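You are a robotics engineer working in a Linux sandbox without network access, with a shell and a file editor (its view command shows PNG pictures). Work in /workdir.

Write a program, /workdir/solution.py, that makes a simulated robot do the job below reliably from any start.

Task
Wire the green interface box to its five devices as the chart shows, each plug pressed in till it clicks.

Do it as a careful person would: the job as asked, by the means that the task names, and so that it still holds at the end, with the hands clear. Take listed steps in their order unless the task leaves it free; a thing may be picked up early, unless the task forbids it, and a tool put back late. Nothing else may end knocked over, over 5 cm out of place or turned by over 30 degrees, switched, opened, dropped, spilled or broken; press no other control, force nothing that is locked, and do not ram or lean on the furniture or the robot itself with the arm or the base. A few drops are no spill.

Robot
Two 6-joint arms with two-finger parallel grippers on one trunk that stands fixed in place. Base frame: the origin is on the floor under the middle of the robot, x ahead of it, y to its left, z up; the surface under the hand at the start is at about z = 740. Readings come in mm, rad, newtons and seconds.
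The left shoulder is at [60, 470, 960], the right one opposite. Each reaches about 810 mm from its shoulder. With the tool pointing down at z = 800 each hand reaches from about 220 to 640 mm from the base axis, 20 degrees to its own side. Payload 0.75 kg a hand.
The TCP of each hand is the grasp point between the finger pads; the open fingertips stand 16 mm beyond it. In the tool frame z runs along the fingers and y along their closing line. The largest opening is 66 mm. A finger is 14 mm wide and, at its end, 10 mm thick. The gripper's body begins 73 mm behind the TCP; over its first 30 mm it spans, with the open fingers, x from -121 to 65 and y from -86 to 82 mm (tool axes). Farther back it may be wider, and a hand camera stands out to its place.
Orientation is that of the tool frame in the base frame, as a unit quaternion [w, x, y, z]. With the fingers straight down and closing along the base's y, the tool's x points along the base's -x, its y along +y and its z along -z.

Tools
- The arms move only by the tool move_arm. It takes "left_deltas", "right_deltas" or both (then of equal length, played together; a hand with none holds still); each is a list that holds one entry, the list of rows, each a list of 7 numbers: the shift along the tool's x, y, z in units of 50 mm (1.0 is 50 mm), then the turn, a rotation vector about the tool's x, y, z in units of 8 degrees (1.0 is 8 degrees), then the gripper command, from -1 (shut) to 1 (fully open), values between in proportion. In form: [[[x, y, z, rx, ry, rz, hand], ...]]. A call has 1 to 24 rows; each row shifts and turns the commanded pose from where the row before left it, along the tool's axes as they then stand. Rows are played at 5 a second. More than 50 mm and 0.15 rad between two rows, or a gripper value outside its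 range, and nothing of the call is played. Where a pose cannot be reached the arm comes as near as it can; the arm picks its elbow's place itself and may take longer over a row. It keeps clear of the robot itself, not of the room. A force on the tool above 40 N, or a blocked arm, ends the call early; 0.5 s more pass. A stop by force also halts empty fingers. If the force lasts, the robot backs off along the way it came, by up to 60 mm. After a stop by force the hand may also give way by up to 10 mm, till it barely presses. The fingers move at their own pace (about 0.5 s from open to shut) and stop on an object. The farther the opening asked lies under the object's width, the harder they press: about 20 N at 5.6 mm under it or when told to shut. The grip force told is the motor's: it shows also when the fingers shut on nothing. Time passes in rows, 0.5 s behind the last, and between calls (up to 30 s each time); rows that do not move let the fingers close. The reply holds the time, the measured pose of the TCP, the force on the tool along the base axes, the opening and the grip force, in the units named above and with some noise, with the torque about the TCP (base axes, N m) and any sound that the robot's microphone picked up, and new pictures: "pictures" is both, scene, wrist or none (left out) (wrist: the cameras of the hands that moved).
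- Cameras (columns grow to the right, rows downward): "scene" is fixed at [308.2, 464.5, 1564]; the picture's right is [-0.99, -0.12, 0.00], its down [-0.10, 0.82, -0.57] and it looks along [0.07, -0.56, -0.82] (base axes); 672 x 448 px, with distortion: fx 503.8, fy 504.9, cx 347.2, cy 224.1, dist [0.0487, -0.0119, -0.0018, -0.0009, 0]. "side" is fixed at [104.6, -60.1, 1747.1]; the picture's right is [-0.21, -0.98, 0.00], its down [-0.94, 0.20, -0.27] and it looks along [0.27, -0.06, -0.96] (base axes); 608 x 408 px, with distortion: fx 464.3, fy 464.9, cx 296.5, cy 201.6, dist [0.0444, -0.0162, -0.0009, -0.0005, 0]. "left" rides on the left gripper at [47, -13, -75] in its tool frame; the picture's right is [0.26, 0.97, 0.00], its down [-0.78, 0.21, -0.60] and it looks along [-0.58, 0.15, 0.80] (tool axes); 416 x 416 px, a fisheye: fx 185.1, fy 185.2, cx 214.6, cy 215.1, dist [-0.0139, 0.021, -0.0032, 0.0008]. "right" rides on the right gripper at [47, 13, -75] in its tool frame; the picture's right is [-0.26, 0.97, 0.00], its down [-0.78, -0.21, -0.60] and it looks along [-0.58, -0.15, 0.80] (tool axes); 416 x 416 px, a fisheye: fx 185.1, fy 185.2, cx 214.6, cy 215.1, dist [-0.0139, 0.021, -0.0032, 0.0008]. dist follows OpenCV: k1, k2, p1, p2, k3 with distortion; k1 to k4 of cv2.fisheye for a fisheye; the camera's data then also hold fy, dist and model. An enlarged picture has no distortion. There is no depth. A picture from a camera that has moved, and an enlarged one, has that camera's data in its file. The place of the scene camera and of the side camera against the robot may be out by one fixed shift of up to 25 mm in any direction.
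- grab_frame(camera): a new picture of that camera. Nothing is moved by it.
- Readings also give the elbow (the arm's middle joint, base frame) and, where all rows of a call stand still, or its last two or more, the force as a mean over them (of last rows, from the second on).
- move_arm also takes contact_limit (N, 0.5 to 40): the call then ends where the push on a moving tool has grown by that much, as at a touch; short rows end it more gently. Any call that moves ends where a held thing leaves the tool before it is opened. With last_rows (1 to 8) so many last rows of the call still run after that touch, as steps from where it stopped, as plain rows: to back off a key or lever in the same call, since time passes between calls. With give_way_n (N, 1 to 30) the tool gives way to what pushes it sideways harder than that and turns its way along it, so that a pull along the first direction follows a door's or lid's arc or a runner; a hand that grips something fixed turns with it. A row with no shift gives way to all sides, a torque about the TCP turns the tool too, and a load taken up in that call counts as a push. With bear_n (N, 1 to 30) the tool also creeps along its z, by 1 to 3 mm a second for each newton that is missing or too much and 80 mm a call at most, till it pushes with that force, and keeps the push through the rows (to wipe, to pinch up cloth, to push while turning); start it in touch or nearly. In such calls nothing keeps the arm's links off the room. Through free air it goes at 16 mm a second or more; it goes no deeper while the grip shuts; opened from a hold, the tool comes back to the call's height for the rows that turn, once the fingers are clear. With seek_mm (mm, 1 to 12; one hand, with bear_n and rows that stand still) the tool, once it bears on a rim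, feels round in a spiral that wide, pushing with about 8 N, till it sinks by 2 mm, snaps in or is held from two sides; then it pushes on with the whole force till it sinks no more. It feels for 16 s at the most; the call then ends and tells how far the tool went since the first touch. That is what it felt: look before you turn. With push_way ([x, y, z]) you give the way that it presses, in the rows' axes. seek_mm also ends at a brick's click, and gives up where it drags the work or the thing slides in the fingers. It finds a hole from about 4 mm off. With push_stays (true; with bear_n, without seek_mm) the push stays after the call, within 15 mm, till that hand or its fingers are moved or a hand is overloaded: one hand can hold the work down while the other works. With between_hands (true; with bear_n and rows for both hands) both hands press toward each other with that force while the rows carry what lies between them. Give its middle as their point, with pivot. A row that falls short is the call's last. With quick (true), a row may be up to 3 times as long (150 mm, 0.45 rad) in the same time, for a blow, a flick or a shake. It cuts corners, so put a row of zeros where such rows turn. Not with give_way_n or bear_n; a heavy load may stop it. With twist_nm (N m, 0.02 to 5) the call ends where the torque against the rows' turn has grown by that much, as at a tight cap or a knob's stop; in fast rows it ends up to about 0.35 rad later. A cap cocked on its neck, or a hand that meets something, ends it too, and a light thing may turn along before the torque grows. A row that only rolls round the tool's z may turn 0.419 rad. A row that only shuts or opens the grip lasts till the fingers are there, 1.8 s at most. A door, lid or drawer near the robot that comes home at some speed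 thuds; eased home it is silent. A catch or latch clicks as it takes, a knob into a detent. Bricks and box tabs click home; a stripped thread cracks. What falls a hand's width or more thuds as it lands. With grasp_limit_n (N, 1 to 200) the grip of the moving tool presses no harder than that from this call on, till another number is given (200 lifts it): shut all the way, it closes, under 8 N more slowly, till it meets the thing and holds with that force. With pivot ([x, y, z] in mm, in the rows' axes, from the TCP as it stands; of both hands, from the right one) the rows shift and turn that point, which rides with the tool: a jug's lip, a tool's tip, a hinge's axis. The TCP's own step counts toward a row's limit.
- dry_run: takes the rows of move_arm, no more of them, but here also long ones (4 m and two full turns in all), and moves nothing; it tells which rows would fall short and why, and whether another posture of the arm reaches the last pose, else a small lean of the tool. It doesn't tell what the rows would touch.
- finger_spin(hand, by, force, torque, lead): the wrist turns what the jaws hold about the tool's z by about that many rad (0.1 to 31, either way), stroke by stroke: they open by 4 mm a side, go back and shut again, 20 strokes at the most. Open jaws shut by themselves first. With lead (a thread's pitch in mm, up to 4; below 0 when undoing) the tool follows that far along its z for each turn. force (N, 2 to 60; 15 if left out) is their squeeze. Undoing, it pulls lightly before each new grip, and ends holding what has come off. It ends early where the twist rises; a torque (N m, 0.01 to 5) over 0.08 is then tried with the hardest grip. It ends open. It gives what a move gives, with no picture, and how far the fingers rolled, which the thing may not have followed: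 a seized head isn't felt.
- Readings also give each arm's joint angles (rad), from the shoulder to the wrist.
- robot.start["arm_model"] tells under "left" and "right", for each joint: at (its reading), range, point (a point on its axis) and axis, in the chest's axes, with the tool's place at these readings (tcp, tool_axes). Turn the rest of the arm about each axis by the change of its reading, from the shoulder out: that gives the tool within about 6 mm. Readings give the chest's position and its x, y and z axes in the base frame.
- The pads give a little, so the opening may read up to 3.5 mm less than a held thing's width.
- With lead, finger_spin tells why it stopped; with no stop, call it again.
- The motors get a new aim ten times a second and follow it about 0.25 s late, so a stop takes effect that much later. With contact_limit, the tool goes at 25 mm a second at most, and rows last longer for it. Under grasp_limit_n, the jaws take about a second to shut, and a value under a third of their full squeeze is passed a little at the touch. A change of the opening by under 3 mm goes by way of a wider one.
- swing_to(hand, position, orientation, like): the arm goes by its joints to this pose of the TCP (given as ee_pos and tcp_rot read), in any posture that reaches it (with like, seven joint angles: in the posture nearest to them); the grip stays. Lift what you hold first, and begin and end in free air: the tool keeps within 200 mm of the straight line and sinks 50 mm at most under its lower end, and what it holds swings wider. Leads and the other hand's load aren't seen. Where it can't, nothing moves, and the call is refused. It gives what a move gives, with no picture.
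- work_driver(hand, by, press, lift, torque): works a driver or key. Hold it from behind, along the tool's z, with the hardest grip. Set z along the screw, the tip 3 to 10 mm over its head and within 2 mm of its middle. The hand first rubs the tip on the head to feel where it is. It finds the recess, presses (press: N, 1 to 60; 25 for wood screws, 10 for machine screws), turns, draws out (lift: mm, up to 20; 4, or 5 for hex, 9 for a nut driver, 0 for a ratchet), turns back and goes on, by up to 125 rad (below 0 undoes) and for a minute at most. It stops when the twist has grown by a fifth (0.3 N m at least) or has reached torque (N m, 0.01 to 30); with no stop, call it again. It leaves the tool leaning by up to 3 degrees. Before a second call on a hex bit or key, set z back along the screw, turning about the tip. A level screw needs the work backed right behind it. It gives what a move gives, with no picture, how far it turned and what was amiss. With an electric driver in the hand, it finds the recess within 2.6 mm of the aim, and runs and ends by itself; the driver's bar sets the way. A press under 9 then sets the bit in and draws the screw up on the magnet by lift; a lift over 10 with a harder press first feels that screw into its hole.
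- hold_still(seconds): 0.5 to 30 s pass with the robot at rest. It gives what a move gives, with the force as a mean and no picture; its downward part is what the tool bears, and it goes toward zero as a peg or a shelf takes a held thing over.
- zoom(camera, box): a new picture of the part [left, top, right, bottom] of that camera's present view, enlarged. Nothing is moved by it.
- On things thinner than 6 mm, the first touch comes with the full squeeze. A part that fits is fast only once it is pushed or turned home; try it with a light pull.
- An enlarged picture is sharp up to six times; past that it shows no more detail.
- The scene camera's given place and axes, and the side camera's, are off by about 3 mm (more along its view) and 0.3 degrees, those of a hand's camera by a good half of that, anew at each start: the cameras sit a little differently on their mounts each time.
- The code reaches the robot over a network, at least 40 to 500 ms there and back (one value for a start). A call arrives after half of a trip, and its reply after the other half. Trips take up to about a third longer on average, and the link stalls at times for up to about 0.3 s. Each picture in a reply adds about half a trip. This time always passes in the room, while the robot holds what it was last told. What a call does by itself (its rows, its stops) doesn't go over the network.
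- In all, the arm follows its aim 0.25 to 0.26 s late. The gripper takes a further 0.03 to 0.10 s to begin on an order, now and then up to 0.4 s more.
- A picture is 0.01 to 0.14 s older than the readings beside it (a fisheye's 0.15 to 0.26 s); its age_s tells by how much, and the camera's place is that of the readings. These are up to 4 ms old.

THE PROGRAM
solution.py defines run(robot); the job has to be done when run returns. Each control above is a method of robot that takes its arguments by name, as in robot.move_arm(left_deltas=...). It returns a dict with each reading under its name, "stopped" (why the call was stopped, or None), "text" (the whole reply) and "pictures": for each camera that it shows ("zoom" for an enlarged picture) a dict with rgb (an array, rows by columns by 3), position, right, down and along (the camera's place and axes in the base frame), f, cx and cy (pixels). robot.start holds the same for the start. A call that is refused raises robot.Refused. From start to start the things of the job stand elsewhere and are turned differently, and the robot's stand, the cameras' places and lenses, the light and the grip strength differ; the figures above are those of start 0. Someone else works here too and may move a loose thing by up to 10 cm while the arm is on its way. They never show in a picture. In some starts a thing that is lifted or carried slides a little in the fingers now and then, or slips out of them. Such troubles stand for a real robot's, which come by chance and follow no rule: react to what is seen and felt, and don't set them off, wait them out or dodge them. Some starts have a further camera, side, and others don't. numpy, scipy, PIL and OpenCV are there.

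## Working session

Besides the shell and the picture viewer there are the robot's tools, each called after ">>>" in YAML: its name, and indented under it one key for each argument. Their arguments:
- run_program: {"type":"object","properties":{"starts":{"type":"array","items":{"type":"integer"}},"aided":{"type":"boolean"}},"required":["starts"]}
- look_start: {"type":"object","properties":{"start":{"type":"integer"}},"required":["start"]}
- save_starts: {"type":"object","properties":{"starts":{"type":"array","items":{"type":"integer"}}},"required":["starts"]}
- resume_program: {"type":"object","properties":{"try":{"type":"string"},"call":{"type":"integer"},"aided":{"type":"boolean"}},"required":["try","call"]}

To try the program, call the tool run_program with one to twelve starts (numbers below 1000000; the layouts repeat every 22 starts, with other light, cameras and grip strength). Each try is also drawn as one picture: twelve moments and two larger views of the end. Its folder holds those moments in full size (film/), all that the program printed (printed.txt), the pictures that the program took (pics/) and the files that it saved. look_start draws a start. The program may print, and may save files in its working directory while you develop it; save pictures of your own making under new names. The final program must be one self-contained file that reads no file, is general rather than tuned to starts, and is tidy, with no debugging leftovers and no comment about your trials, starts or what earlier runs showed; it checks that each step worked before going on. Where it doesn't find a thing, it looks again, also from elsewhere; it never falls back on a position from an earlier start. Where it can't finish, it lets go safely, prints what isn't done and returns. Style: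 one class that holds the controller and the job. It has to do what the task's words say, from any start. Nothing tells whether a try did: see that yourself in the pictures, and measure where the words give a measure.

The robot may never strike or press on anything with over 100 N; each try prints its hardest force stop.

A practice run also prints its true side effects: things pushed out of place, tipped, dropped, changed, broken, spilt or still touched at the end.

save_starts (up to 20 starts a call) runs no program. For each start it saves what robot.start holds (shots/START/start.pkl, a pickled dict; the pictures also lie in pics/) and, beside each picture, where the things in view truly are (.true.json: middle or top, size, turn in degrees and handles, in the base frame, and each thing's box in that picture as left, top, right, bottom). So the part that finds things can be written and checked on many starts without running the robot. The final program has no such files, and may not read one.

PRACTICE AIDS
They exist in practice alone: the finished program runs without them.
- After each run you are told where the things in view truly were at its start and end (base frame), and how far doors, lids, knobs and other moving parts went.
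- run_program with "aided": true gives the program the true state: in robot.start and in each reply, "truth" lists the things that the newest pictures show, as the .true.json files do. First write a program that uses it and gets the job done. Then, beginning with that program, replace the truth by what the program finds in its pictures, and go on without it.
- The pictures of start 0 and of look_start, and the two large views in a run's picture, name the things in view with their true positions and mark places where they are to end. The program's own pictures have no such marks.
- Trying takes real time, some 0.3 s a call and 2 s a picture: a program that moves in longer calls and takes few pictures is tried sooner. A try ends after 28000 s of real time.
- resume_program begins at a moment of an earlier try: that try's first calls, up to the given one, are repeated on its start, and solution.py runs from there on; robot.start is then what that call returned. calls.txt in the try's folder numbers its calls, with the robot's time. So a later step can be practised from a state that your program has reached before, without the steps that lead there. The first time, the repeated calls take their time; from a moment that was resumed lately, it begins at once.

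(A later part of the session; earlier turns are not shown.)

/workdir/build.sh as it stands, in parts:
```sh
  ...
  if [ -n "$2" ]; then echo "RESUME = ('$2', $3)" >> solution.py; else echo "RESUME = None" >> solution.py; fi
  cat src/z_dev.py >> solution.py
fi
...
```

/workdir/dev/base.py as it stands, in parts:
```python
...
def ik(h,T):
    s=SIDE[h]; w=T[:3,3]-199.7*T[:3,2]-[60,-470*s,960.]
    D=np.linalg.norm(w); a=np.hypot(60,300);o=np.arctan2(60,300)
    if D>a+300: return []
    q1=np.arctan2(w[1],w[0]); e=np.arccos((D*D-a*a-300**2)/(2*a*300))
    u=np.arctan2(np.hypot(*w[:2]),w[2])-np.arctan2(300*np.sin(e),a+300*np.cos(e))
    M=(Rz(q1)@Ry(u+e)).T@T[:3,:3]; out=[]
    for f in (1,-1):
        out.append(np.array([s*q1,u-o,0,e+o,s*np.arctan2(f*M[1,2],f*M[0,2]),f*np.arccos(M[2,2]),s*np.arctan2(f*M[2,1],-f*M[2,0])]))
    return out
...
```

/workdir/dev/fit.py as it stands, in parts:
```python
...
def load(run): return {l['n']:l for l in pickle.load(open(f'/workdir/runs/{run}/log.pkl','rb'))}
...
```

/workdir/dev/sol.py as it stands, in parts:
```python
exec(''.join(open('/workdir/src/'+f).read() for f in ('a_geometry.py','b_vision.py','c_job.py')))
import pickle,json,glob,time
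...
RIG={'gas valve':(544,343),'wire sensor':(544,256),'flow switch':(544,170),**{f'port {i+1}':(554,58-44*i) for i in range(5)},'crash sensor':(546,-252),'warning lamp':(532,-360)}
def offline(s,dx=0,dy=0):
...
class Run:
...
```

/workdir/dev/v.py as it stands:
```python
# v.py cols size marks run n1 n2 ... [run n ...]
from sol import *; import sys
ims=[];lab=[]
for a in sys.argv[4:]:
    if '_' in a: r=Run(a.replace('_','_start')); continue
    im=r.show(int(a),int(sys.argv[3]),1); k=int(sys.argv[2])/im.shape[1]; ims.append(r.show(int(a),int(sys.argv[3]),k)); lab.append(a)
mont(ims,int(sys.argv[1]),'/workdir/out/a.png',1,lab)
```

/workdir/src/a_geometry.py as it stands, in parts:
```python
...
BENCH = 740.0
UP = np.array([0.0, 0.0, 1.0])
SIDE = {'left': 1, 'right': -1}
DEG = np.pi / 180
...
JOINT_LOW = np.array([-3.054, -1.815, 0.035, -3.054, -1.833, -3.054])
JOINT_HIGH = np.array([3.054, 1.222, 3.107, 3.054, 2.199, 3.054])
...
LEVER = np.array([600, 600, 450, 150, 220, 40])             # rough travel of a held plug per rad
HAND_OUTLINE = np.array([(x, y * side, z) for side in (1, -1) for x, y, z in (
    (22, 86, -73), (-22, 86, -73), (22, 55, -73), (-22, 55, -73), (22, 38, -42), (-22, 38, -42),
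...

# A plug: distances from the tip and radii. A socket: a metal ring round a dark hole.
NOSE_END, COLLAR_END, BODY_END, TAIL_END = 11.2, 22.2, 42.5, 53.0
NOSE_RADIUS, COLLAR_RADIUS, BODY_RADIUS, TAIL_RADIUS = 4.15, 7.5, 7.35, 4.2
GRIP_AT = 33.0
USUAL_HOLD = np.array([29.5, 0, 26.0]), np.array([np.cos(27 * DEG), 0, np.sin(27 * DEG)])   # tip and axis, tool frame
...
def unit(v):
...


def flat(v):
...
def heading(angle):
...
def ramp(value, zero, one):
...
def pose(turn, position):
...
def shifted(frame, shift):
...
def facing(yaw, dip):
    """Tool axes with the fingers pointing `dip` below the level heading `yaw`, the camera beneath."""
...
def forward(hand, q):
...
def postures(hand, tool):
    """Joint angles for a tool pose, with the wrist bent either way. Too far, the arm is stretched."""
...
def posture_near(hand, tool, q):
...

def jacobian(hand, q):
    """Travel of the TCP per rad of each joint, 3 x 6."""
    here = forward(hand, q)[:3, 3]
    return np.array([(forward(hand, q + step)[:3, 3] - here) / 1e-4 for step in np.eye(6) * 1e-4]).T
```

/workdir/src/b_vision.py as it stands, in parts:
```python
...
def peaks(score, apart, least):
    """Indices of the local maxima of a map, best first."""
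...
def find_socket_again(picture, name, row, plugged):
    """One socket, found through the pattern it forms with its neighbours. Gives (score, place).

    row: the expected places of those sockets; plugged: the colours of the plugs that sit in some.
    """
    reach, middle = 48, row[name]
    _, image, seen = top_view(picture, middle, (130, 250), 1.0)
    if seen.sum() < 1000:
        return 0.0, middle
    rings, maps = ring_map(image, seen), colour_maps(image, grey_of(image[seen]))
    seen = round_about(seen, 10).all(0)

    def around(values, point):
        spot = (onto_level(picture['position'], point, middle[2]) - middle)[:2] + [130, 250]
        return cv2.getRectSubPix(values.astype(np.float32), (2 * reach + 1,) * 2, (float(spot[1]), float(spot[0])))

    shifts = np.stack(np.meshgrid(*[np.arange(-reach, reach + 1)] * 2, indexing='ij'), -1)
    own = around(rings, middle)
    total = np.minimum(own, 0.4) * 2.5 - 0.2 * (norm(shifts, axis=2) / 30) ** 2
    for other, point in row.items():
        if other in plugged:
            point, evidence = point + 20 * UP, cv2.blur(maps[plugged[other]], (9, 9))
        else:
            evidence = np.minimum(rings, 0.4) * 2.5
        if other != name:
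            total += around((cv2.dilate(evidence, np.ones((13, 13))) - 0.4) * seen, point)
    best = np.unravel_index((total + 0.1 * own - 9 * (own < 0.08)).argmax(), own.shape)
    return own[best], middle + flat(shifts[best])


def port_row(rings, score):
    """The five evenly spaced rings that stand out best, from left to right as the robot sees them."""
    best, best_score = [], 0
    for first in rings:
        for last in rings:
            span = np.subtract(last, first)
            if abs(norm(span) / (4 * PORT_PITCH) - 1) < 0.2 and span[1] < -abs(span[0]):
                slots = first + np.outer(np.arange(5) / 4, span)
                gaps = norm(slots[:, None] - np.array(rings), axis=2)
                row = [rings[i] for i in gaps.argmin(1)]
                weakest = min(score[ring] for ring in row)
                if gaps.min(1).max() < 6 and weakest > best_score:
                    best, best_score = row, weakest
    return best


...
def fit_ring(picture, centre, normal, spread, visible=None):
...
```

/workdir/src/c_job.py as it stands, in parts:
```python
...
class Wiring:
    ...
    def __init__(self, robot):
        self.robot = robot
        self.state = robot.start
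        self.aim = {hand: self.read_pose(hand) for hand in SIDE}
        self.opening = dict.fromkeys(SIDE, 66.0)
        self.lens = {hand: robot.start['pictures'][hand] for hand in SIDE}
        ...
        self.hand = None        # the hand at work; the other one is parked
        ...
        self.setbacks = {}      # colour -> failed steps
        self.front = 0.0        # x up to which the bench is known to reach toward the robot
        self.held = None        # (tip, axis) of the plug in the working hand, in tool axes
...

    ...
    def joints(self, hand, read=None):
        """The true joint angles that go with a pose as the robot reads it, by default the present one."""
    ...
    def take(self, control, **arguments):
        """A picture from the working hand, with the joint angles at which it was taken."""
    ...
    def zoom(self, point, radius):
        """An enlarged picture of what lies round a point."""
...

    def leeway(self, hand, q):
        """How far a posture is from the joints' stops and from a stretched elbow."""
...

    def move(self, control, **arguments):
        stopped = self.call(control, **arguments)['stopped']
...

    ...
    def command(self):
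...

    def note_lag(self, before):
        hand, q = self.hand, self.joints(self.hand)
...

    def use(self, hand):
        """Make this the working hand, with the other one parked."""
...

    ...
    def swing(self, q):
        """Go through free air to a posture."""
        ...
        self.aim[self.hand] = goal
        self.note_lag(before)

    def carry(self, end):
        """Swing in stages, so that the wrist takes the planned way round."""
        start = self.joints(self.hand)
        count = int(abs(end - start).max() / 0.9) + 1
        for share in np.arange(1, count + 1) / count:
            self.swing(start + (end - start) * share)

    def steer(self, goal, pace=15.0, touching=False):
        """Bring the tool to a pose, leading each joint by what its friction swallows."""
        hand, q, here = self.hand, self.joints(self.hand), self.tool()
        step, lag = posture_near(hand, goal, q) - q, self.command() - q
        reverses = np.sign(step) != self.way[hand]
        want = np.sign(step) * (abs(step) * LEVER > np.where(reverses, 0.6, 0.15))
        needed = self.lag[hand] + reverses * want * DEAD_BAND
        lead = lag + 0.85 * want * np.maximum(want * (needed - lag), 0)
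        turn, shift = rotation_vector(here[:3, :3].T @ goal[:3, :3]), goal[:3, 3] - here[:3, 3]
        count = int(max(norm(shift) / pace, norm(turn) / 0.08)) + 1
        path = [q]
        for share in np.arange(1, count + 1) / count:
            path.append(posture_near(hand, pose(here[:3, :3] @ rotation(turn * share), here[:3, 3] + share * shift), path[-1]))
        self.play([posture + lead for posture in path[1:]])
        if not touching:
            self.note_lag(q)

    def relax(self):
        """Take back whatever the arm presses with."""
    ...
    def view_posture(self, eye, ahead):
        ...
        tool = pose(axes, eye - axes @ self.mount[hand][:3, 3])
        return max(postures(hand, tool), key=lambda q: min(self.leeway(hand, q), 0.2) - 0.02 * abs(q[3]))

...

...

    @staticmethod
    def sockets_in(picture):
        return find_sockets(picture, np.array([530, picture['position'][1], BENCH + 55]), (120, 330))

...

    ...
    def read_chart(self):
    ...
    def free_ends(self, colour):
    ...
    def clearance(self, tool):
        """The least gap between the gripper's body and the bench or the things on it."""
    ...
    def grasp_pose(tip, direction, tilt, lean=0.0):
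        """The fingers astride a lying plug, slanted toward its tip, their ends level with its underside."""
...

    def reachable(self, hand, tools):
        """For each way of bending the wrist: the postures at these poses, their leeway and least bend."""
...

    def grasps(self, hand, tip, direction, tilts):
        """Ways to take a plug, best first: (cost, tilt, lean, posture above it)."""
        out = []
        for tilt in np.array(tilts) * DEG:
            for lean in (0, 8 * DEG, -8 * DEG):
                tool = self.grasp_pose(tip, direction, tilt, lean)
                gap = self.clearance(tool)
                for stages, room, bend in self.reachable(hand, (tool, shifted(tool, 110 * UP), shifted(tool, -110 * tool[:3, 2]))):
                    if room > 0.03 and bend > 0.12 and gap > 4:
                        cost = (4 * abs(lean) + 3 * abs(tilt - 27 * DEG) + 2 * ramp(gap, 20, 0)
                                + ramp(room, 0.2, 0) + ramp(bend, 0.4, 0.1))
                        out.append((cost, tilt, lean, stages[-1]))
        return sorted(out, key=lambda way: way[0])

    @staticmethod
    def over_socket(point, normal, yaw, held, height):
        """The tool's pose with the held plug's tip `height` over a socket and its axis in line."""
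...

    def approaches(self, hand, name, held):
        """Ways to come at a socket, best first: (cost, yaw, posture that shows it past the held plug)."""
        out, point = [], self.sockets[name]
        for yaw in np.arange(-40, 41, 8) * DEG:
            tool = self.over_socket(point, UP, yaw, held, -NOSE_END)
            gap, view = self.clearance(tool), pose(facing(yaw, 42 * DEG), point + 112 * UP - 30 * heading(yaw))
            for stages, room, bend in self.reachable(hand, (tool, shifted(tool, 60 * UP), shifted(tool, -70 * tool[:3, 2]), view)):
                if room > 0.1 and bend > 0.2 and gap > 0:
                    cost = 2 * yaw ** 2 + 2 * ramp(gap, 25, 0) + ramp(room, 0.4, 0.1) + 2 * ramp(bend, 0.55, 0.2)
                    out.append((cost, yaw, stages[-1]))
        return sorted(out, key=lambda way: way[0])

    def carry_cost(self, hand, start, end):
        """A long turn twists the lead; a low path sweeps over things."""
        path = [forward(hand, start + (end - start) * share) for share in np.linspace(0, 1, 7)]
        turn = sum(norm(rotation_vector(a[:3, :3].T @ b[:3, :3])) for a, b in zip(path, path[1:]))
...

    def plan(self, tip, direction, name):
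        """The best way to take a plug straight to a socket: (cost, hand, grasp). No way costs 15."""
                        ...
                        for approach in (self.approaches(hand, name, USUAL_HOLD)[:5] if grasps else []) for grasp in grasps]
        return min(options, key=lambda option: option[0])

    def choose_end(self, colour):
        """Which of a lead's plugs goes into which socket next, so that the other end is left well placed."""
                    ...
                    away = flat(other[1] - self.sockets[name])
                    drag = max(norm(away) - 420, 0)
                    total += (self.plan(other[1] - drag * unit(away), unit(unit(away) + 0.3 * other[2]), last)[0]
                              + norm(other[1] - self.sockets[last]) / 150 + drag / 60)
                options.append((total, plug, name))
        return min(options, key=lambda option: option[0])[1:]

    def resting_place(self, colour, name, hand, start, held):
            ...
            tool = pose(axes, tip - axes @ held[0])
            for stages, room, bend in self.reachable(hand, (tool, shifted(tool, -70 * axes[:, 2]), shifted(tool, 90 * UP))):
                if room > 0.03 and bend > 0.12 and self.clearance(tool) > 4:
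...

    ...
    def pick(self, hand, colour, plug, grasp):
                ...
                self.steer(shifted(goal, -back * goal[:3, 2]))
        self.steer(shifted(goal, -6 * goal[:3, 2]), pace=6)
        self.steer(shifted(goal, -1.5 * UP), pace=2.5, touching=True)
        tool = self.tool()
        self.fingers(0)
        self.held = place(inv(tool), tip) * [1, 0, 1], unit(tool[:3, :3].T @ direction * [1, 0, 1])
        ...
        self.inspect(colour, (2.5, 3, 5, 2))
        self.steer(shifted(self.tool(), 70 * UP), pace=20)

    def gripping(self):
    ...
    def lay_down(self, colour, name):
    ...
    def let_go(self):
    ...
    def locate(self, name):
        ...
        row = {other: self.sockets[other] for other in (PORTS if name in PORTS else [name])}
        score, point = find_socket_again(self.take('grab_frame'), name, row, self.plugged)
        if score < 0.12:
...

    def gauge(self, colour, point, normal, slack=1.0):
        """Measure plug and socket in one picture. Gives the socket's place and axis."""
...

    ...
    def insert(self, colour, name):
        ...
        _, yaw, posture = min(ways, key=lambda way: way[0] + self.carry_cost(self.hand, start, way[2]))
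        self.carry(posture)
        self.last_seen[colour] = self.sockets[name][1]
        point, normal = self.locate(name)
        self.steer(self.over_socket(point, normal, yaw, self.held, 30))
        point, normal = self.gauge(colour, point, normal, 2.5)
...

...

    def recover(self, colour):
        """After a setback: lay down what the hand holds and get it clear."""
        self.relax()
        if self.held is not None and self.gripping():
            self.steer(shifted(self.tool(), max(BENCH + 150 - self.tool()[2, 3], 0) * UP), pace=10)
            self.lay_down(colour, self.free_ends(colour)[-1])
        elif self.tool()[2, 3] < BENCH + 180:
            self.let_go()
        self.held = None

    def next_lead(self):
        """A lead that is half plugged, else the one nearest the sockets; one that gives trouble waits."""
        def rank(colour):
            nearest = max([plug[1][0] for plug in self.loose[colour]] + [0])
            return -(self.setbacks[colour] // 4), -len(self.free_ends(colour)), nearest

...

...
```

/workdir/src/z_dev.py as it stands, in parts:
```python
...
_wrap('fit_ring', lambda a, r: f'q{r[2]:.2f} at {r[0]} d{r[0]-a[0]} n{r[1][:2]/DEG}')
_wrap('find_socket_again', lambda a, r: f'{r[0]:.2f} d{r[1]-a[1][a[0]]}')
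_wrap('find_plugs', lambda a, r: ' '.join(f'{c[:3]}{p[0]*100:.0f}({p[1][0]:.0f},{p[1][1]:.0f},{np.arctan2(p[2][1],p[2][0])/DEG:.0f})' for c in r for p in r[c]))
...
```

```bash
cd /workdir; awk '$1>=322 && $1<=354' runs/016_start6/dev.txt | grep -v "miss\|fit_plug" | sed 's/ \+/ /g' | cut -c1-100 | tail -32
```

```text
332 move l p [546.1 -60.2 857.5] F [-7, 11, 6] w 13.5 
333 fit_ring #115 q0.61 at [554.1 -64.7 801.2] d[ 0.3 -0.1 -0.5] n[-0.8 1.5]
333 GAUGE across [-1.3 0.3] h 18.2 tilt [ 0.3 -0.2] held [29.8 0.9 25.3] 28.3
334 move l p [548. -63.2 848.8] F [-7, 8, 6] w 13.5 
335 fit_ring #116 q0.59 at [554.8 -64.1 802.2] d[0.7 0.7 1. ] n[-1. 1.4]
335 GAUGE across [ 0. -2.9] h 8.5 tilt [-0. 0.1] held [29.8 0.9 25.2] 28.5
336 move l p [550.6 -60.6 845.4] F [0, -1, 2] w 13.5 
337 fit_ring #117 q0.54 at [553.1 -64. 802.5] d[-1.7 0.1 0.3] n[-2.2 1.8]
337 GAUGE across [ 4.2 -0.4] h 4.7 tilt [-0.1 -0.6] held [29.8 0.9 25.1] 28.5
338 move l p [548.3 -61.2 842.7] F [6, -9, -6] w 13.5 
339 fit_ring #118 q0.65 at [552.7 -64.2 802.7] d[-0.4 -0.2 0.2] n[-0.5 0.7]
339 GAUGE across [ 2.3 -0.6] h 1.9 tilt [ 0.2 -0. ] held [29.8 0.9 25.2] 28.7
340 move l p [546.5 -62.6 854.3] F [8, -13, -8] w 13.5 
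341 fit_ring #119 q0.60 at [553.8 -64.9 802.3] d[ 1.1 -0.7 -0.4] n[-0.7 1.4]
341 GAUGE across [ 0. -2.1] h 14.1 tilt [1. 0.8] held [29.8 0.9 25.1] 28.6
342 move l p [547.3 -61.7 852.5] F [-4, 2, 5] w 13.5 
343 fit_ring #120 q0.62 at [553.9 -64.4 801.7] d[ 0.1 0.5 -0.6] n[-0.8 1.3]
343 GAUGE across [ 0.8 -1.6] h 13.0 tilt [0.9 1.2] held [29.8 0.9 25.1] 28.8
344 move l p [548.2 -60. 845.4] F [-2, 4, 4] w 13.5 
345 fit_ring #121 q0.57 at [553.2 -63.7 802. ] d[-0.7 0.7 0.3] n[-2.1 1.8]
345 GAUGE across [ 2.2 -0.5] h 5.4 tilt [ 0.5 -0. ] held [29.8 0.9 25.2] 28.4
346 move l p [548.5 -59.9 840.8] F [2, -1, 4] w 13.5 
347 move l p [547.9 -59.9 839.3] F [2, 0, 5] w 13.5 
348 move l p [547.7 -60.2 839.2] F [4, -5, 7] w 13.5 
349 move l p [547.2 -60.1 839.1] F [1, 3, 8] w 13.5 
350 fit_ring #122 q0.67 at [552.2 -64. 801.8] d[-0.9 -0.2 -0.3] n[-0.2 0.9]
350 GAUGE across [ 2.1 -0.1] h -0.5 tilt [0.9 1.2] held [29.8 0.9 25.1] 28.7
351 move l p [545.3 -60.8 833.7] F [1, -1, 9] w 13.5 
352 move l p [545.2 -60.7 832.9] F [-1, 4, 11] w 13.5 
353 fit_ring #123 q0.72 at [552.2 -64.2 801.7] d[-0.1 -0.3 -0. ] n[0.2 1. ]
353 GAUGE across [ 0.5 -0.8] h -6.8 tilt [1.5 1.8] held [29.5 0.8 25.8] 29.4
354 move l p [545.3 -60.9 829.7] F [3, -1, 12] w 13.5 heard: snap
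```

```bash
cd /workdir; cat > dev/ed.py <<'E'
def edit(f,*pairs):
    f='/workdir/src/'+f; s=open(f).read()
    for a,b in zip(pairs[::2],pairs[1::2]):
        if isinstance(a,tuple):
            i=s.index(a[0]); j=s.index(a[1],i+1); s=s[:i]+b+s[j:]
        else:
            assert s.count(a)==1,(s.count(a),a); s=s.replace(a,b)
    open(f,'w').write(s)
E
cd dev; python3 - <<'E'
from ed import edit
edit('a_geometry.py',
('HAND_OUTLINE =','\n\n# A plug'),'''HAND_OUTLINE = np.array(                                    # finger roots, rail, camera and housing, tool frame
    [(x, y, z) for x in (-16, 0, 16) for y, z in ((30, -25), (-30, -25), (40, -45), (-40, -45))]
    + [(x, y, -73) for x in (-22, 0, 22) for y in np.linspace(-86, 86, 13)]
    + [(x, y, z) for x, z in ((45, -73), (65, -73), (-60, -80), (-80, -80), (-100, -84), (-121, -88)) for y in (-22, 0, 22)])''',
'''def leeway''' if False else '''def jacobian(hand, q):''','''def yaw_of(tool):
    """The heading of a tool that stands as `facing` gives it."""
    return np.arctan2(-tool[0, 1], tool[1, 1])


def jacobian(hand, q):''')
edit('b_vision.py',
'''"""One socket, found through the pattern it forms with its neighbours. Gives (score, place).''','''"""Likely places of one socket, judged also by the pattern it forms with its neighbours.''',
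'reach, middle = 48, row[name]','reach, middle = 30, row[name]',
'        return 0.0, middle\n','        return []\n',
'0.2 * (norm(shifts, axis=2) / 30) ** 2','(norm(shifts, axis=2) / 30) ** 2',
('    best = np.unravel_index((total','\n\n\ndef port_row'),'''    spots = sorted(peaks(own, 4, 0.08), key=lambda spot: -total[spot] - own[spot])
    return [middle + flat(shifts[spot]) for spot in spots if total[spot] > total[spots[0]] - 0.8][:3]''')
edit('c_job.py',
"        self.front = 0.0 ","        self.misses = []        # grasps that failed: (tip, hand, tilt, lean)\n        self.front = 0.0 ",
('    def note_lag(','    def use('),'''    def note_lag(self, before, want):
        """Note how far the joints that went the way they should trail their command."""
        hand, q = self.hand, self.joints(self.hand)
        moved = (q - before) * want * LEVER > 0.6
        self.way[hand] = np.where(moved, want, self.way[hand])
        self.lag[hand] = np.where(moved, self.command() - q, self.lag[hand])

''',
"        self.note_lag(before)\n","        self.note_lag(before, np.sign(q - before) * (abs(q - before) > 0.04))\n",
"            self.note_lag(q)\n","            self.note_lag(q, want)\n",
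('    def carry(self','    def steer('),'''    def carry(self, end):
        """Take a plug to a posture. Between lying and upright it is tilted in the plane of its lead."""
        start = self.joints(self.hand)
        lying, upright = sorted((forward(self.hand, q) for q in (start, end)), key=lambda tool: tool[2, 2])
        middle = np.maximum((lying[:3, 3] + upright[:3, 3]) / 2, [0, -np.inf, BENCH + 140])
        turn = (yaw_of(upright) - yaw_of(lying) + np.pi) % (2 * np.pi) - np.pi
        for share in (0.2, 0.45, 0.7) if upright[2, 2] - lying[2, 2] > 0.2 else ():
            (via,), room, bend = self.reach(self.hand, [pose(facing(yaw_of(lying) + share * turn, 32 * DEG), middle)])
            if room > 0.1 and bend > 0.3 and abs(via - (start + end) / 2).max() < 1.7:
                self.swing_in_stages(via)
                break
        self.swing_in_stages(end)

    def swing_in_stages(self, end):
        """Swing so that the wrist takes the straight way round."""
        start = self.joints(self.hand)
        count = int(abs(end - start).max() / 0.9) + 1
        for share in np.arange(1, count + 1) / count:
            self.swing(start + (end - start) * share)

''',
"        return max(postures(hand, tool), key=lambda q: min(self.leeway(hand, q), 0.2) - 0.02 * abs(q[3]))","        return postures(hand, tool)[0]",
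('    def leeway(','    def move('),'''    def reach(self, hand, tools):
        """The postures along a short way, their least leeway to the joints' stops, and the wrist's least bend."""
        first = postures(hand, tools[0])[0]
        stages = np.array([posture_near(hand, tool, first) for tool in tools])
        read = stages - self.zero[hand]
        room = min((read - JOINT_LOW).min(), (JOINT_HIGH - read).min(), read[:, 2].min() - 0.4, 1.6 - abs(stages - first).max())
        return stages, room, read[:, 4].min()

''',
('    def reachable(','    @staticmethod\n    def over_socket'),'''    def grasps(self, hand, tip, direction, tilts):
        """Ways to take a plug that have not failed there, best first: (cost, tilt, lean, posture above it)."""
        out, missed = [], [miss[2:] for miss in self.misses if miss[1] == hand and norm(miss[0] - tip) < 25]
        for tilt in np.array(tilts) * DEG:
            for lean in (0, 8 * DEG, -8 * DEG):
                tool = self.grasp_pose(tip, direction, tilt, lean)
                stages, room, bend = self.reach(hand, (tool, shifted(tool, 110 * UP), shifted(tool, -110 * tool[:3, 2])))
                gap, failures = self.clearance(tool), sum(abs(tilt - miss[0]) < 7 * DEG for miss in missed)
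                if room > 0.03 and bend > 0.12 and gap > 4 and failures < 3:
                    cost = (4 * abs(lean) + 3 * abs(tilt - 27 * DEG) + 2 * ramp(gap, 20, 0) + ramp(room, 0.2, 0)
                            + ramp(bend, 0.4, 0.1) + 2 * missed.count((tilt, lean)))
                    out.append((cost, tilt, lean, stages[-1]))
        return sorted(out, key=lambda way: way[0])

''',
('    def approaches(','    def carry_cost'),'''    def approaches(self, hand, name, held):
        """Ways to come at a socket, best first: (cost, yaw, posture in front of it)."""
        out, point = [], self.sockets[name]
        for yaw in np.arange(-40, 41, 8) * DEG:
            tool = self.over_socket(point, UP, yaw, held, -NOSE_END)
            stages, room, bend = self.reach(hand, (tool, shifted(tool, 45 * UP), shifted(tool, -70 * tool[:3, 2]),
                                                   shifted(tool, 62 * UP - 28 * heading(yaw))))
            gap = self.clearance(tool)
            if room > 0.1 and bend > 0.2 and gap > 0:
                cost = (2 * yaw ** 2 + 2 * ramp(gap, 20, 0) + ramp(room, 0.4, 0.1) + 2 * ramp(bend, 0.55, 0.2)
                        + 2 * sum(name == tried and abs(yaw - other) < 10 * DEG for tried, other in self.tried))
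                out.append((cost, yaw, stages[-1]))
        return sorted(out, key=lambda way: way[0])

''',
"        self.front = 0.0 ","        self.tried = []         # approaches that were used: (socket name, yaw)\n        self.front = 0.0 ",
('''                    drag = max(norm(away) - 420, 0)''','''                options.append((total, plug, name))'''),'''                    drag = max(norm(away) - 420, 0) - max(360 - norm(away), 0)
                    total += (self.plan(other[1] - drag * unit(away), unit(unit(away) + 0.3 * other[2]), last)[0]
                              + norm(other[1] - self.sockets[last]) / 150 + abs(drag) / 70)
''',
('''            for stages, room, bend in self.reachable(hand, (tool, shifted(tool, -70''','''        return min(options, key=lambda option: option[0])

    # ---'''),'''            stages, room, bend = self.reach(hand, (tool, shifted(tool, -70 * axes[:, 2]), shifted(tool, 90 * UP)))
            if room > 0.03 and bend > 0.12 and self.clearance(tool) > 4:
                options.append((cost + self.carry_cost(hand, start, stages[-1]) + self.plan(tip, direction, name)[0],
                                stages[-1], tool))
''',
'''        self.steer(shifted(goal, -6 * goal[:3, 2]), pace=6)
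        self.steer(shifted(goal, -1.5 * UP), pace=2.5, touching=True)
        tool = self.tool()
''','''        self.misses.append((tip, hand, tilt, lean))
        for back, most in ((6, 6), (-1.5, 7.5)):
            self.steer(shifted(goal, -back * goal[:3, 2]), pace=5 if back > 0 else 2.5, touching=True)
            tool = self.tool()
            if (goal[:3, 3] - tool[:3, 3]) @ goal[:3, 2] - back > most:
                raise RuntimeError(f'something bars the way to the {colour} plug')
''',
'''        self.steer(shifted(self.tool(), 70 * UP), pace=20)
''','''        self.misses.pop()
        self.steer(shifted(self.tool(), 70 * UP), pace=20)
''',
('        score, point = find_socket_again(','    def gauge('),'''        for spot in [*find_socket_again(self.take('grab_frame'), name, row, self.plugged), self.sockets[name]]:
            point, normal, quality = fit_ring(self.zoom(spot, 28), spot, UP, (3.5, 6, 1.5, 1.5))
            if quality > 0.33:
                return point, normal
        raise RuntimeError(f'{name} is not seen clearly')

''',
'''        self.carry(posture)
        self.last_seen''','''        self.tried.append((name, yaw))
        self.carry(posture)
        self.last_seen''',
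"self.held, 30))","self.held, 27))",
('    def recover(','    def next_lead'),'''    def recover(self, colour):
        """After a setback: lay down what the hand holds and get it clear."""
        for attempt in range(3):
            try:
                self.relax()
                if attempt < 2 and self.held is not None and self.gripping():
                    self.steer(shifted(self.tool(), max(BENCH + 150 - self.tool()[2, 3], 0) * UP), pace=10)
                    self.lay_down(colour, self.free_ends(colour)[-1])
                elif self.opening[self.hand] < 27:
                    self.let_go()
                return
            except RuntimeError:
                continue

''')
edit('z_dev.py',"lambda a, r: f'{r[0]:.2f} d{r[1]-a[1][a[0]]}'","lambda a, r: ' '.join(str((p-a[1][a[0]])[:2]) for p in r)")
E
cd ..; ./build.sh dev; cd dev; cat > t21.py <<'E'
from sol import *
r=Run('016_start6'); w=offline(6); d=pickle.load(open(r.dir+'/state_499.pkl','rb')); w.__dict__.update(d)
tip,dr=np.array([455.3,334.2,746]),heading(101*DEG)
print([(t,l,round(w.clearance(w.grasp_pose(tip,dr,t*DEG,l*DEG)))) for t in (27,21,9,0) for l in (0,8,-8)])
for s,dx,dy in ((0,0,-100),(6,0,0),(8,0,50),(9,-50,-100)):
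    w=offline(s,dx,dy); w.read_chart(); w.plugged={k:'red' for k in w.sockets}
    print(s,[(n[0]+n[-1],*[f'{h[0]}{a[0][0]:.1f}/{a[0][1]/DEG:.0f}' for h in SIDE for a in [(w.plugged.pop(n,0),w.approaches(h,n,USUAL_HOLD),w.plugged.update({n:'red'}))[1]] if a]) for n in RIG])
E
python3 t21.py
```

```text
[(27, 0, -5), (27, 8, -4), (27, -8, -1), (21, 0, -2), (21, 8, -2), (21, -8, 0), (9, 0, 13), (9, 8, 11), (9, -8, 13), (0, 0, 1), (0, 8, 1), (0, -8, 5)]
0 [('ge', 'l0.0/0'), ('wr', 'l0.0/0'), ('fh', 'l0.0/-8', 'r1.5/24'), ('p1', 'l0.9/-16', 'r0.4/0'), ('p2', 'r0.1/0'), ('p3', 'r0.0/0'), ('p4', 'r0.0/0'), ('p5', 'r0.0/0'), ('cr', 'r0.3/-16'), ('wp', 'r1.0/-24')]
6 [('ge', 'l0.2/16'), ('wr', 'l0.0/8'), ('fh', 'l0.0/0'), ('p1', 'l0.1/-8', 'r2.2/16'), ('p2', 'l0.7/0', 'r1.3/8'), ('p3', 'l1.4/-8', 'r0.5/0'), ('p4', 'l3.2/-24', 'r0.2/0'), ('p5', 'r0.0/0'), ('cr', 'r0.0/-8'), ('wp', 'r0.4/-24')]
8 [('ge', 'l0.4/24'), ('wr', 'l0.2/16'), ('fh', 'l0.0/0'), ('p1', 'l0.0/0'), ('p2', 'l0.2/0', 'r3.2/24'), ('p3', 'l0.6/0', 'r1.3/8'), ('p4', 'l1.4/-8', 'r0.6/0'), ('p5', 'l3.2/-24', 'r0.1/8'), ('cr', 'r0.0/0'), ('wp', 'r0.2/-16')]
9 [('ge', 'l0.0/8'), ('wr', 'l0.0/0'), ('fh', 'l0.0/0', 'r0.9/24'), ('p1', 'l0.6/-16', 'r0.2/0'), ('p2', 'l2.2/-16', 'r0.0/0'), ('p3', 'r0.0/0'), ('p4', 'r0.0/0'), ('p5', 'r0.0/0'), ('cr', 'r0.5/-24'), ('wp', 'r1.5/32')]
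```

>>> run_program:
  starts: [0,4,8,9]

```text
start 0: the program ran to its end; ended at 1039 s after 814 calls; force stops 1, the hardest at 43 N; side effects: none; picture: runs/017_start0/film.png
truly, at the start (base frame, mm): yellow lead middle [369.0, -136.0, 743.0]; yellow plug middle [369.0, 124.0, 747.0], turned 180.0 degrees; yellow plug middle [369.0, -396.0, 747.0], turned 1.0 degrees; blue lead middle [447.0, -140.0, 743.0]; blue plug middle [447.0, 120.0, 747.0], turned 2.0 degrees; blue plug middle [447.0, -400.0, 747.0], turned 2.0 degrees; green lead middle [346.0, -37.0, 743.0]; green plug middle [345.0, 223.0, 747.0], turned 180.0 degrees; green plug middle [347.0, -296.0, 747.0], turned 9.0 degrees; red lead middle [405.0, -50.0, 743.0]; red plug middle [423.0, 208.0, 747.0], turned 169.0 degrees; red plug middle [386.0, -309.0, 747.0], turned -4.0 degrees; black lead middle [310.0, -152.0, 743.0]; black plug middle [331.0, 107.0, 747.0], turned 176.0 degrees; black plug middle [292.0, -411.0, 747.0], turned -4.0 degrees
truly, at the end (base frame, mm): yellow lead middle [553.0, 79.0, 926.0]; yellow plug middle [543.0, 242.0, 819.0], turned 61.0 degrees; yellow plug middle [554.0, -86.0, 814.0], turned 175.0 degrees; blue lead middle [555.0, 16.0, 927.0]; blue plug middle [543.0, 155.0, 804.0], turned -5.0 degrees; blue plug middle [553.0, -130.0, 814.0], turned 172.0 degrees; green lead middle [554.0, -82.0, 930.0]; green plug middle [544.0, 68.0, 809.0], turned -19.0 degrees; green plug middle [554.0, -218.0, 814.0], turned 115.0 degrees; red lead middle [557.0, -220.0, 840.0]; red plug middle [554.0, -42.0, 814.0], turned -20.0 degrees; red plug middle [543.0, -355.0, 805.0], turned 132.0 degrees; black lead middle [361.0, -173.0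, 798.0]; black plug middle [553.0, -175.0, 814.0], turned 9.0 degrees; black plug middle [195.0, -141.0, 636.0], turned 25.0 degrees; thumb nut middle [359.0, 515.0, 749.0], turned -90.0 degrees
9 plugged; setbacks 18 real 1806s

start 4: the program ran to its end; ended at 780 s after 560 calls; force stops 0; side effects: none; picture: runs/017_start4/film.png
truly, at the start (base frame, mm): yellow lead middle [359.0, -153.0, 743.0]; yellow plug middle [354.0, 106.0, 747.0], turned -179.0 degrees; yellow plug middle [365.0, -412.0, 747.0], turned 3.0 degrees; blue lead middle [445.0, -66.0, 743.0]; blue plug middle [440.0, 194.0, 747.0], turned 2.0 degrees; blue plug middle [448.0, -325.0, 747.0], turned 2.0 degrees; green lead middle [277.0, -31.0, 743.0]; green plug middle [259.0, 228.0, 747.0], turned -176.0 degrees; green plug middle [296.0, -290.0, 747.0], turned 6.0 degrees; red lead middle [389.0, 9.0, 743.0]; red plug middle [394.0, 268.0, 747.0], turned 173.0 degrees; red plug middle [385.0, -251.0, 747.0], turned -1.0 degrees; black lead middle [339.0, 56.0, 743.0]; black plug middle [347.0, 315.0, 747.0], turned 179.0 degrees; black plug middle [334.0, -204.0, 747.0], turned -1.0 degrees; wiring chart middle [719.0, -127.0, 873.0], turned -89.0 degrees
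truly, at the end (base frame, mm): yellow lead middle [548.0, 174.0, 840.0]; yellow plug middle [543.0, 342.0, 819.0], turned -14.0 degrees; yellow plug middle [554.0, 14.0, 814.0], turned -171.0 degrees; blue lead middle [569.0, 123.0, 924.0]; blue plug middle [544.0, 255.0, 804.0], turned 56.0 degrees; blue plug middle [554.0, -29.0, 814.0], turned -169.0 degrees; green lead middle [550.0, 27.0, 931.0]; green plug middle [543.0, 167.0, 809.0], turned 65.0 degrees; green plug middle [553.0, -118.0, 814.0], turned -167.0 degrees; red lead middle [562.0, -108.0, 921.0]; red plug middle [554.0, 58.0, 814.0], turned 5.0 degrees; red plug middle [544.0, -255.0, 805.0], turned 107.0 degrees; black lead middle [555.0, -213.0, 919.0]; black plug middle [553.0, -74.0, 814.0], turned 92.0 degrees; black plug middle [534.0, -365.0, 791.0], turned 166.0 degrees; red scrap tray middle [344.0, -640.0, 754.0], turned -90.0 degrees
10 plugged; setbacks 2 real 1378s

start 8: the program ran to its end; ended at 569 s after 485 calls; force stops 0; side effects: none; picture: runs/017_start8/film.png
truly, at the start (base frame, mm): yellow lead middle [373.0, -73.0, 751.0]; yellow plug middle [352.0, 182.0, 747.0], turned -9.0 degrees; yellow plug middle [437.0, -324.0, 747.0], turned -165.0 degrees; blue lead middle [444.0, 24.0, 743.0]; blue plug middle [443.0, 284.0, 747.0], turned 2.0 degrees; blue plug middle [446.0, -235.0, 747.0], turned 2.0 degrees; green lead middle [275.0, 30.0, 743.0]; green plug middle [279.0, 290.0, 747.0], turned 179.0 degrees; green plug middle [271.0, -229.0, 747.0], turned 1.0 degrees; red lead middle [390.0, 29.0, 743.0]; red plug middle [384.0, 287.0, 747.0], turned -177.0 degrees; red plug middle [386.0, -231.0, 747.0], turned 1.0 degrees; black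 lead middle [341.0, -6.0, 743.0]; black plug middle [340.0, 254.0, 747.0], turned 180.0 degrees; black plug middle [345.0, -265.0, 747.0], turned 1.0 degrees
truly, at the end (base frame, mm): yellow lead middle [545.0, 227.0, 844.0]; yellow plug middle [543.0, 392.0, 819.0], turned 80.0 degrees; yellow plug middle [554.0, 64.0, 814.0], turned 103.0 degrees; blue lead middle [563.0, 174.0, 926.0]; blue plug middle [543.0, 305.0, 804.0], turned 70.0 degrees; blue plug middle [554.0, 20.0, 814.0], turned -165.0 degrees; green lead middle [559.0, 85.0, 930.0]; green plug middle [545.0, 218.0, 809.0], turned 65.0 degrees; green plug middle [553.0, -68.0, 814.0], turned -161.0 degrees; red lead middle [558.0, -55.0, 923.0]; red plug middle [554.0, 108.0, 814.0], turned -12.0 degrees; red plug middle [543.0, -205.0, 805.0], turned 116.0 degrees; black lead middle [547.0, -179.0, 920.0]; black plug middle [554.0, -24.0, 814.0], turned 13.0 degrees; black plug middle [534.0, -315.0, 791.0], turned 109.0 degrees; red scrap tray middle [344.0, -590.0, 754.0], turned -90.0 degrees
10 plugged; setbacks 0 real 1060s

start 9: the program ran to its end; ended at 1030 s after 846 calls; force stops 0; side effects: none; picture: runs/017_start9/film.png
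truly, at the start (base frame, mm): yellow lead middle [321.0, -137.0, 743.0]; yellow plug middle [350.0, 118.0, 747.0], turned 156.0 degrees; yellow plug middle [319.0, -397.0, 747.0], turned 173.0 degrees; blue lead middle [397.0, -140.0, 743.0]; blue plug middle [397.0, 120.0, 747.0], turned 2.0 degrees; blue plug middle [397.0, -400.0, 747.0], turned 2.0 degrees; green lead middle [222.0, -121.0, 743.0]; green plug middle [208.0, 138.0, 747.0], turned -177.0 degrees; green plug middle [236.0, -380.0, 747.0], turned 5.0 degrees; red lead middle [355.0, -206.0, 744.0]; red plug middle [350.0, 54.0, 748.0], turned -176.0 degrees; red plug middle [365.0, -466.0, 748.0], turned 2.0 degrees; black lead middle [327.0, -59.0, 746.0]; black plug middle [298.0, 199.0, 748.0], turned -177.0 degrees; black plug middle [339.0, -315.0, 748.0], turned -14.0 degrees; wiring chart middle [696.0, -88.0, 873.0], turned -83.0 degrees
truly, at the end (base frame, mm): yellow lead middle [478.0, 36.0, 854.0]; yellow plug middle [494.0, 241.0, 819.0], turned 18.0 degrees; yellow plug middle [503.0, -87.0, 814.0], turned 180.0 degrees; blue lead middle [569.0, 11.0, 869.0]; blue plug middle [493.0, 155.0, 804.0], turned 39.0 degrees; blue plug middle [504.0, -130.0, 814.0], turned 174.0 degrees; green lead middle [220.0, -121.0, 743.0]; green plug middle [190.0, 137.0, 747.0], turned -169.0 degrees; green plug middle [236.0, -380.0, 747.0], turned 175.0 degrees; red lead middle [492.0, -247.0, 825.0]; red plug middle [504.0, -43.0, 814.0], turned -2.0 degrees; red plug middle [411.0, -454.0, 752.0], turned 158.0 degrees; black lead middle [481.0, -264.0, 848.0]; black plug middle [485.0, -464.0, 791.0], turned -124.0 degrees; black plug middle [504.0, -174.0, 815.0], turned -55.0 degrees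; thumb nut middle [309.0, 515.0, 749.0], turned -90.0 degrees
8 plugged; setbacks 21 real 1838s
```

```bash
cd /workdir; python3 dev/s.py 017
```

```text
== 017_start0
ZERO [ 0.1 0.6 -0.1 -2.7 -0.7 3.8] [-0.4 0.5 -0.8 1.6 0.3 2.8]
18 blue r(456,-423,-90) hold31,30,28 >port 3 +
60 blue l(427,182,120)t21l-8 hold31,22,22 >wire sensor +
108 red l(427,242,90) hold28,23,28 >port 1 +
148 red r(370,-460,-112) !something bars way to red plug
164 red r(370,-461,-112)t21 !something bars way to red plug
179 red r(371,-463,-112)l8 !something bars way to red plug
194 red r(374,-463,-112)t18 !right arm was stopped: stopped in row 6 (right hand): force 
210 yellow r(378,-420,-90) hold29,30,28 >port 2 +
256 yellow l(351,147,150)t9 hold31,13,9 !yellow has to be laid elsewhere first LAY
281 yellow l(262,148,150) hold27,28,35 >gas valve x+
349 green l(349,254,90) hold28,24,29 >flow switch +
394 green r(391,-337,-120)t21l8 hold32,27,20 >port 5 +
446 black r(338,138,90) hold22,27,30 >port 4 +
494 black !no hand can take black plug
517 black !no hand can take black plug
538 black !no hand can take black plug
557 black !no hand can take black plug
578 red r(375,-468,-105)t9 hold34,19,10 !red has to be laid elsewhere first LAY
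602 red r(402,-401,-75) hold29,30,28 >crash sensor +
649 black !no hand can take black plug
670 black !no hand can take black plug
693 black !no hand can take black plug
714 black !no hand can take black plug
733 black !no hand can take black plug
754 black !no hand can take black plug
773 black !no hand can take black plug
794 black !no hand can take black plug
== 017_start4
ZERO [ 0.1 0.4 -0.5 0.2 -1.6 0.5] [ 0.1 0.2 -0.2 -3.5 1.2 -0.6]
18 blue r(450,-363,-90) hold30,25,28 >port 3 x+
79 blue l(372,331,135) hold28,24,30 >wire sensor +
134 red l(403,292,90) hold29,24,28 >port 1 x+
195 red r(455,-388,-112)t21l8 hold30,23,22 >crash sensor +
250 yellow r(364,-448,-90) hold28,24,28 >port 2 +
293 yellow l(349,161,90) hold32,26,25 w13.2 >gas valve +
341 black r(337,-235,-90) hold28,24,28 >warning lamp +
389 black r(411,68,105)l-8 hold31,29,29 w13.2 >port 4 +
434 green r(296,-324,-90) hold28,23,28 >port 5 +
479 green !no hand can take green plug
483 green l(469,282,98)t0 hold32,11,2 !green has to be laid elsewhere first LAY
512 green l(297,157,150) hold30,24,29 >flow switch +
== 017_start8
ZERO [-0.6 0.6 -0.9 1. -1.1 -0.1] [ 0.3 0.2 -0.6 -3. -1. 2.5]
18 blue r(456,-262,-90) hold31,30,28 >port 3 +
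60 blue l(440,440,112)t21l-8 hold32,24,22 >wire sensor +
114 yellow r(453,-353,-75) hold31,31,29 >port 2 +
161 yellow l(364,192,90)t21 hold30,26,22 >gas valve +
209 red l(396,312,90) hold28,26,28 >port 1 +
249 red r(397,-275,-120) hold30,30,29 >crash sensor +
297 black l(352,278,90) hold30,27,28 >port 4 +
339 black r(346,-386,-142) hold30,29,29 >warning lamp +
391 green r(282,-256,-90) hold30,30,28 w13.2 >port 5 +
435 green l(290,280,142) hold28,26,28 >flow switch +
== 017_start9
ZERO [ 0.5 0.4 -0.5 -0.8 -1. 1.2] [-0.1 0.1 -0.4 0.4 -0.3 -2.9]
18 blue r(400,-426,-90) hold32,29,28 >port 3 +
61 blue l(326,176,135)t21l-8 !something bars way to blue plug
77 blue l(326,178,135)t21l-8 !something bars way to blue plug
92 blue l(326,178,135)t21l-8 !something bars way to blue plug
107 blue l(326,178,135)t9 !something bars way to blue plug
122 red r(355,80,90) hold22,30,30 >port 1 +
164 red r(368,-463,-112) hold31,29,28 >crash sensor +
210 yellow r(324,-424,-90) hold30,28,27 >port 2 +
254 yellow l(343,140,82) hold29,30,28 >gas valve +
301 black r(336,-341,-105) !black is no longer where it was seen
309 green r(244,-406,-83) !something bars way to green plug
326 black l(283,272,165)t9 hold32,16,10 !black has to be laid elsewhere first LAY
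359 black r(400,-112,-112)t9l8 hold33,19,10 !black has to be laid elsewhere first LAY
399 black r(264,-270,-135)t21 hold32,23,20 >port 4 +
453 black l(393,161,120)t9 hold32,15,10 !black has to be laid elsewhere first LAY
480 green r(245,-407,-83)t21 !something bars way to green plug
506 green r(245,-407,-83)l8 !something bars way to green plug
531 green l(189,164,105) !something bars way to green plug
555 blue l(346,253,135)t21l-8 hold31,25,22 w13.2 >wire sensor +
607 black r(228,75,172)t21l-8 hold31,28,22 >warning lamp  !right arm was stopped: stopped (right hand): arm was blocked LAY
639 black r(352,-339,-83)t21 hold31,26,28 >warning lamp +
689 green l(186,164,105)t21 !something bars way to green plug
719 green l(188,163,105)l-8 !swing_to was refused: it found no way there; nothing moved
737 green l(192,163,98)l-8 !swing_to was refused: it found no way there; nothing moved
755 green l(188,164,105)l-8 !swing_to was refused: it found no way there; nothing moved
773 green l(192,164,98)l-8 !swing_to was refused: it found no way there; nothing moved
791 green l(188,164,105)l-8 !swing_to was refused: it found no way there; nothing moved
809 green l(188,164,105)l-8 !swing_to was refused: it found no way there; nothing moved
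827 green l(188,164,105)l-8 !swing_to was refused: it found no way there; nothing moved
```

```bash
cd /workdir; for r in 0 9; do grep -B7 "SETBACK something\|SETBACK.*force" runs/017_start$r/dev.txt | sed 's/ \+/ /g' | awk '/fit_plug/{printf "%s %s z%s pitch %s | ",$3,$4,$8,$NF} /miss/{match($0,/\[.*\]/); printf "miss%s ", substr($0,RSTART,RLENGTH)} /move/{match($0,/F \[[^]]*\]/); printf "%s ", substr($0,RSTART,RLENGTH)} /SETBACK/{print $1}'; done
```

```text
miss[ 1. 0.4 -0.1] #52 q0.81 z-456. pitch -2 | F [2, 2, 4] miss[0. 1.8 0.4] #53 q0.86 z-455.9 pitch -2 | F [3, 4, 19] miss[ 3.8 -1.1 6.6] 160
miss[1.1 0.1 0.1] #57 q0.82 z-456.4 pitch -2 | F [0, 1, 3] miss[-0.6 2.8 -0.1] #58 q0.88 z-456.2 pitch -2 | F [3, 8, 26] miss[ 5.6 5.3 11.1] 175
miss[ 0.5 -0.7 0.3] #62 q0.83 z-457.6 pitch -2 | F [1, 1, 6] miss[0.3 0.8 1.6] #63 q0.86 z-457.7 pitch -2 | F [2, 8, 36] miss[ 9.5 7.3 14.5] 190
#67 q0.84 z-459.2 pitch -3 | F [1, 2, 3] miss[1. 1.1 0.2] #68 q0.86 z-459.3 pitch -3 | F [1, 1, 20] miss[ 1.4 -3.1 5.6] F [-2, 0, 3] 206
miss[ 0.8 1.5 -1.4] #25 q0.84 z748.1] pitch -2 | F [1, -1, 3] miss[ 0.6 -0.3 2.7] #26 q0.84 z747.8] pitch -2 | F [-2, 2, 14] miss[ 6.3 -3.9 10.3] 73
miss[-0.9 -1.1 -2.6] #30 q0.85 z748.3] pitch -2 | F [0, -2, 3] miss[ 2. -0.6 3.4] #31 q0.85 z747.8] pitch -2 | F [4, -6, 16] miss[ 6.1 -3.5 10.4] 88
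miss[-1.1 -1.1 -1.4] #35 q0.83 z748.2] pitch -2 | F [1, -1, 3] miss[ 2. -0.4 2.2] #36 q0.85 z748.1] pitch -2 | F [3, -3, 18] miss[ 4.1 -3.3 11.1] 103
miss[ 0.5 -1.6 1.4] #40 q0.83 z746.2] pitch -3 | F [0, -1, 3] miss[ 0.6 0.8 -0.3] #41 q0.82 z746.2] pitch -2 | F [0, 3, 16] miss[ 2.3 -0.4 7.9] 118
miss[-0.6 0.9 -0.3] #104 q0.75 z-401.3 pitch -1 | F [0, 1, 4] miss[-0.3 5.8 12.4] #105 q0.74 z-401.7 pitch -1 | F [0, 1, 3] miss[-0.8 12.5 24.9] 322
miss[ 0.5 1.5 -0.3] #160 q0.79 z-401.5 pitch -1 | F [1, 1, 4] miss[-0.1 1.9 5.8] #161 q0.76 z-401.5 pitch -1 | F [0, 2, 4] miss[ 0. 6.3 19.2] 502
miss[-0.9 0.2 -0.5] #169 q0.69 z-401.1 pitch -1 | F [0, 2, 3] miss[-4.2 11.8 22.1] #170 q0.68 z-401.2 pitch -1 | F [1, 1, 2] miss[-6.5 17.7 34.3] 527
miss[ 5.2 -8.3 14.5] #178 q0.65 z749.6] pitch -1 | F [5, -9, 7] miss[ 8.3 -23.5 45.9] #179 q0.66 z749.6] pitch -1 | F [4, -8, 8] miss[ 9.7 -29.6 58.4] 551
miss[ 3.4 -2.9 9.8] #226 q0.69 z749.8] pitch -1 | F [1, -2, 7] miss[ 6.3 -14.3 42.3] #227 q0.67 z749.9] pitch -1 | F [1, -3, 7] miss[ 7.4 -19.3 55.2] 715
```

```bash
cd /workdir/dev; python3 v.py 4 340 0 017_0 50 53 63 68 017_9 23 26 102 176
```

```text
(no output)
```

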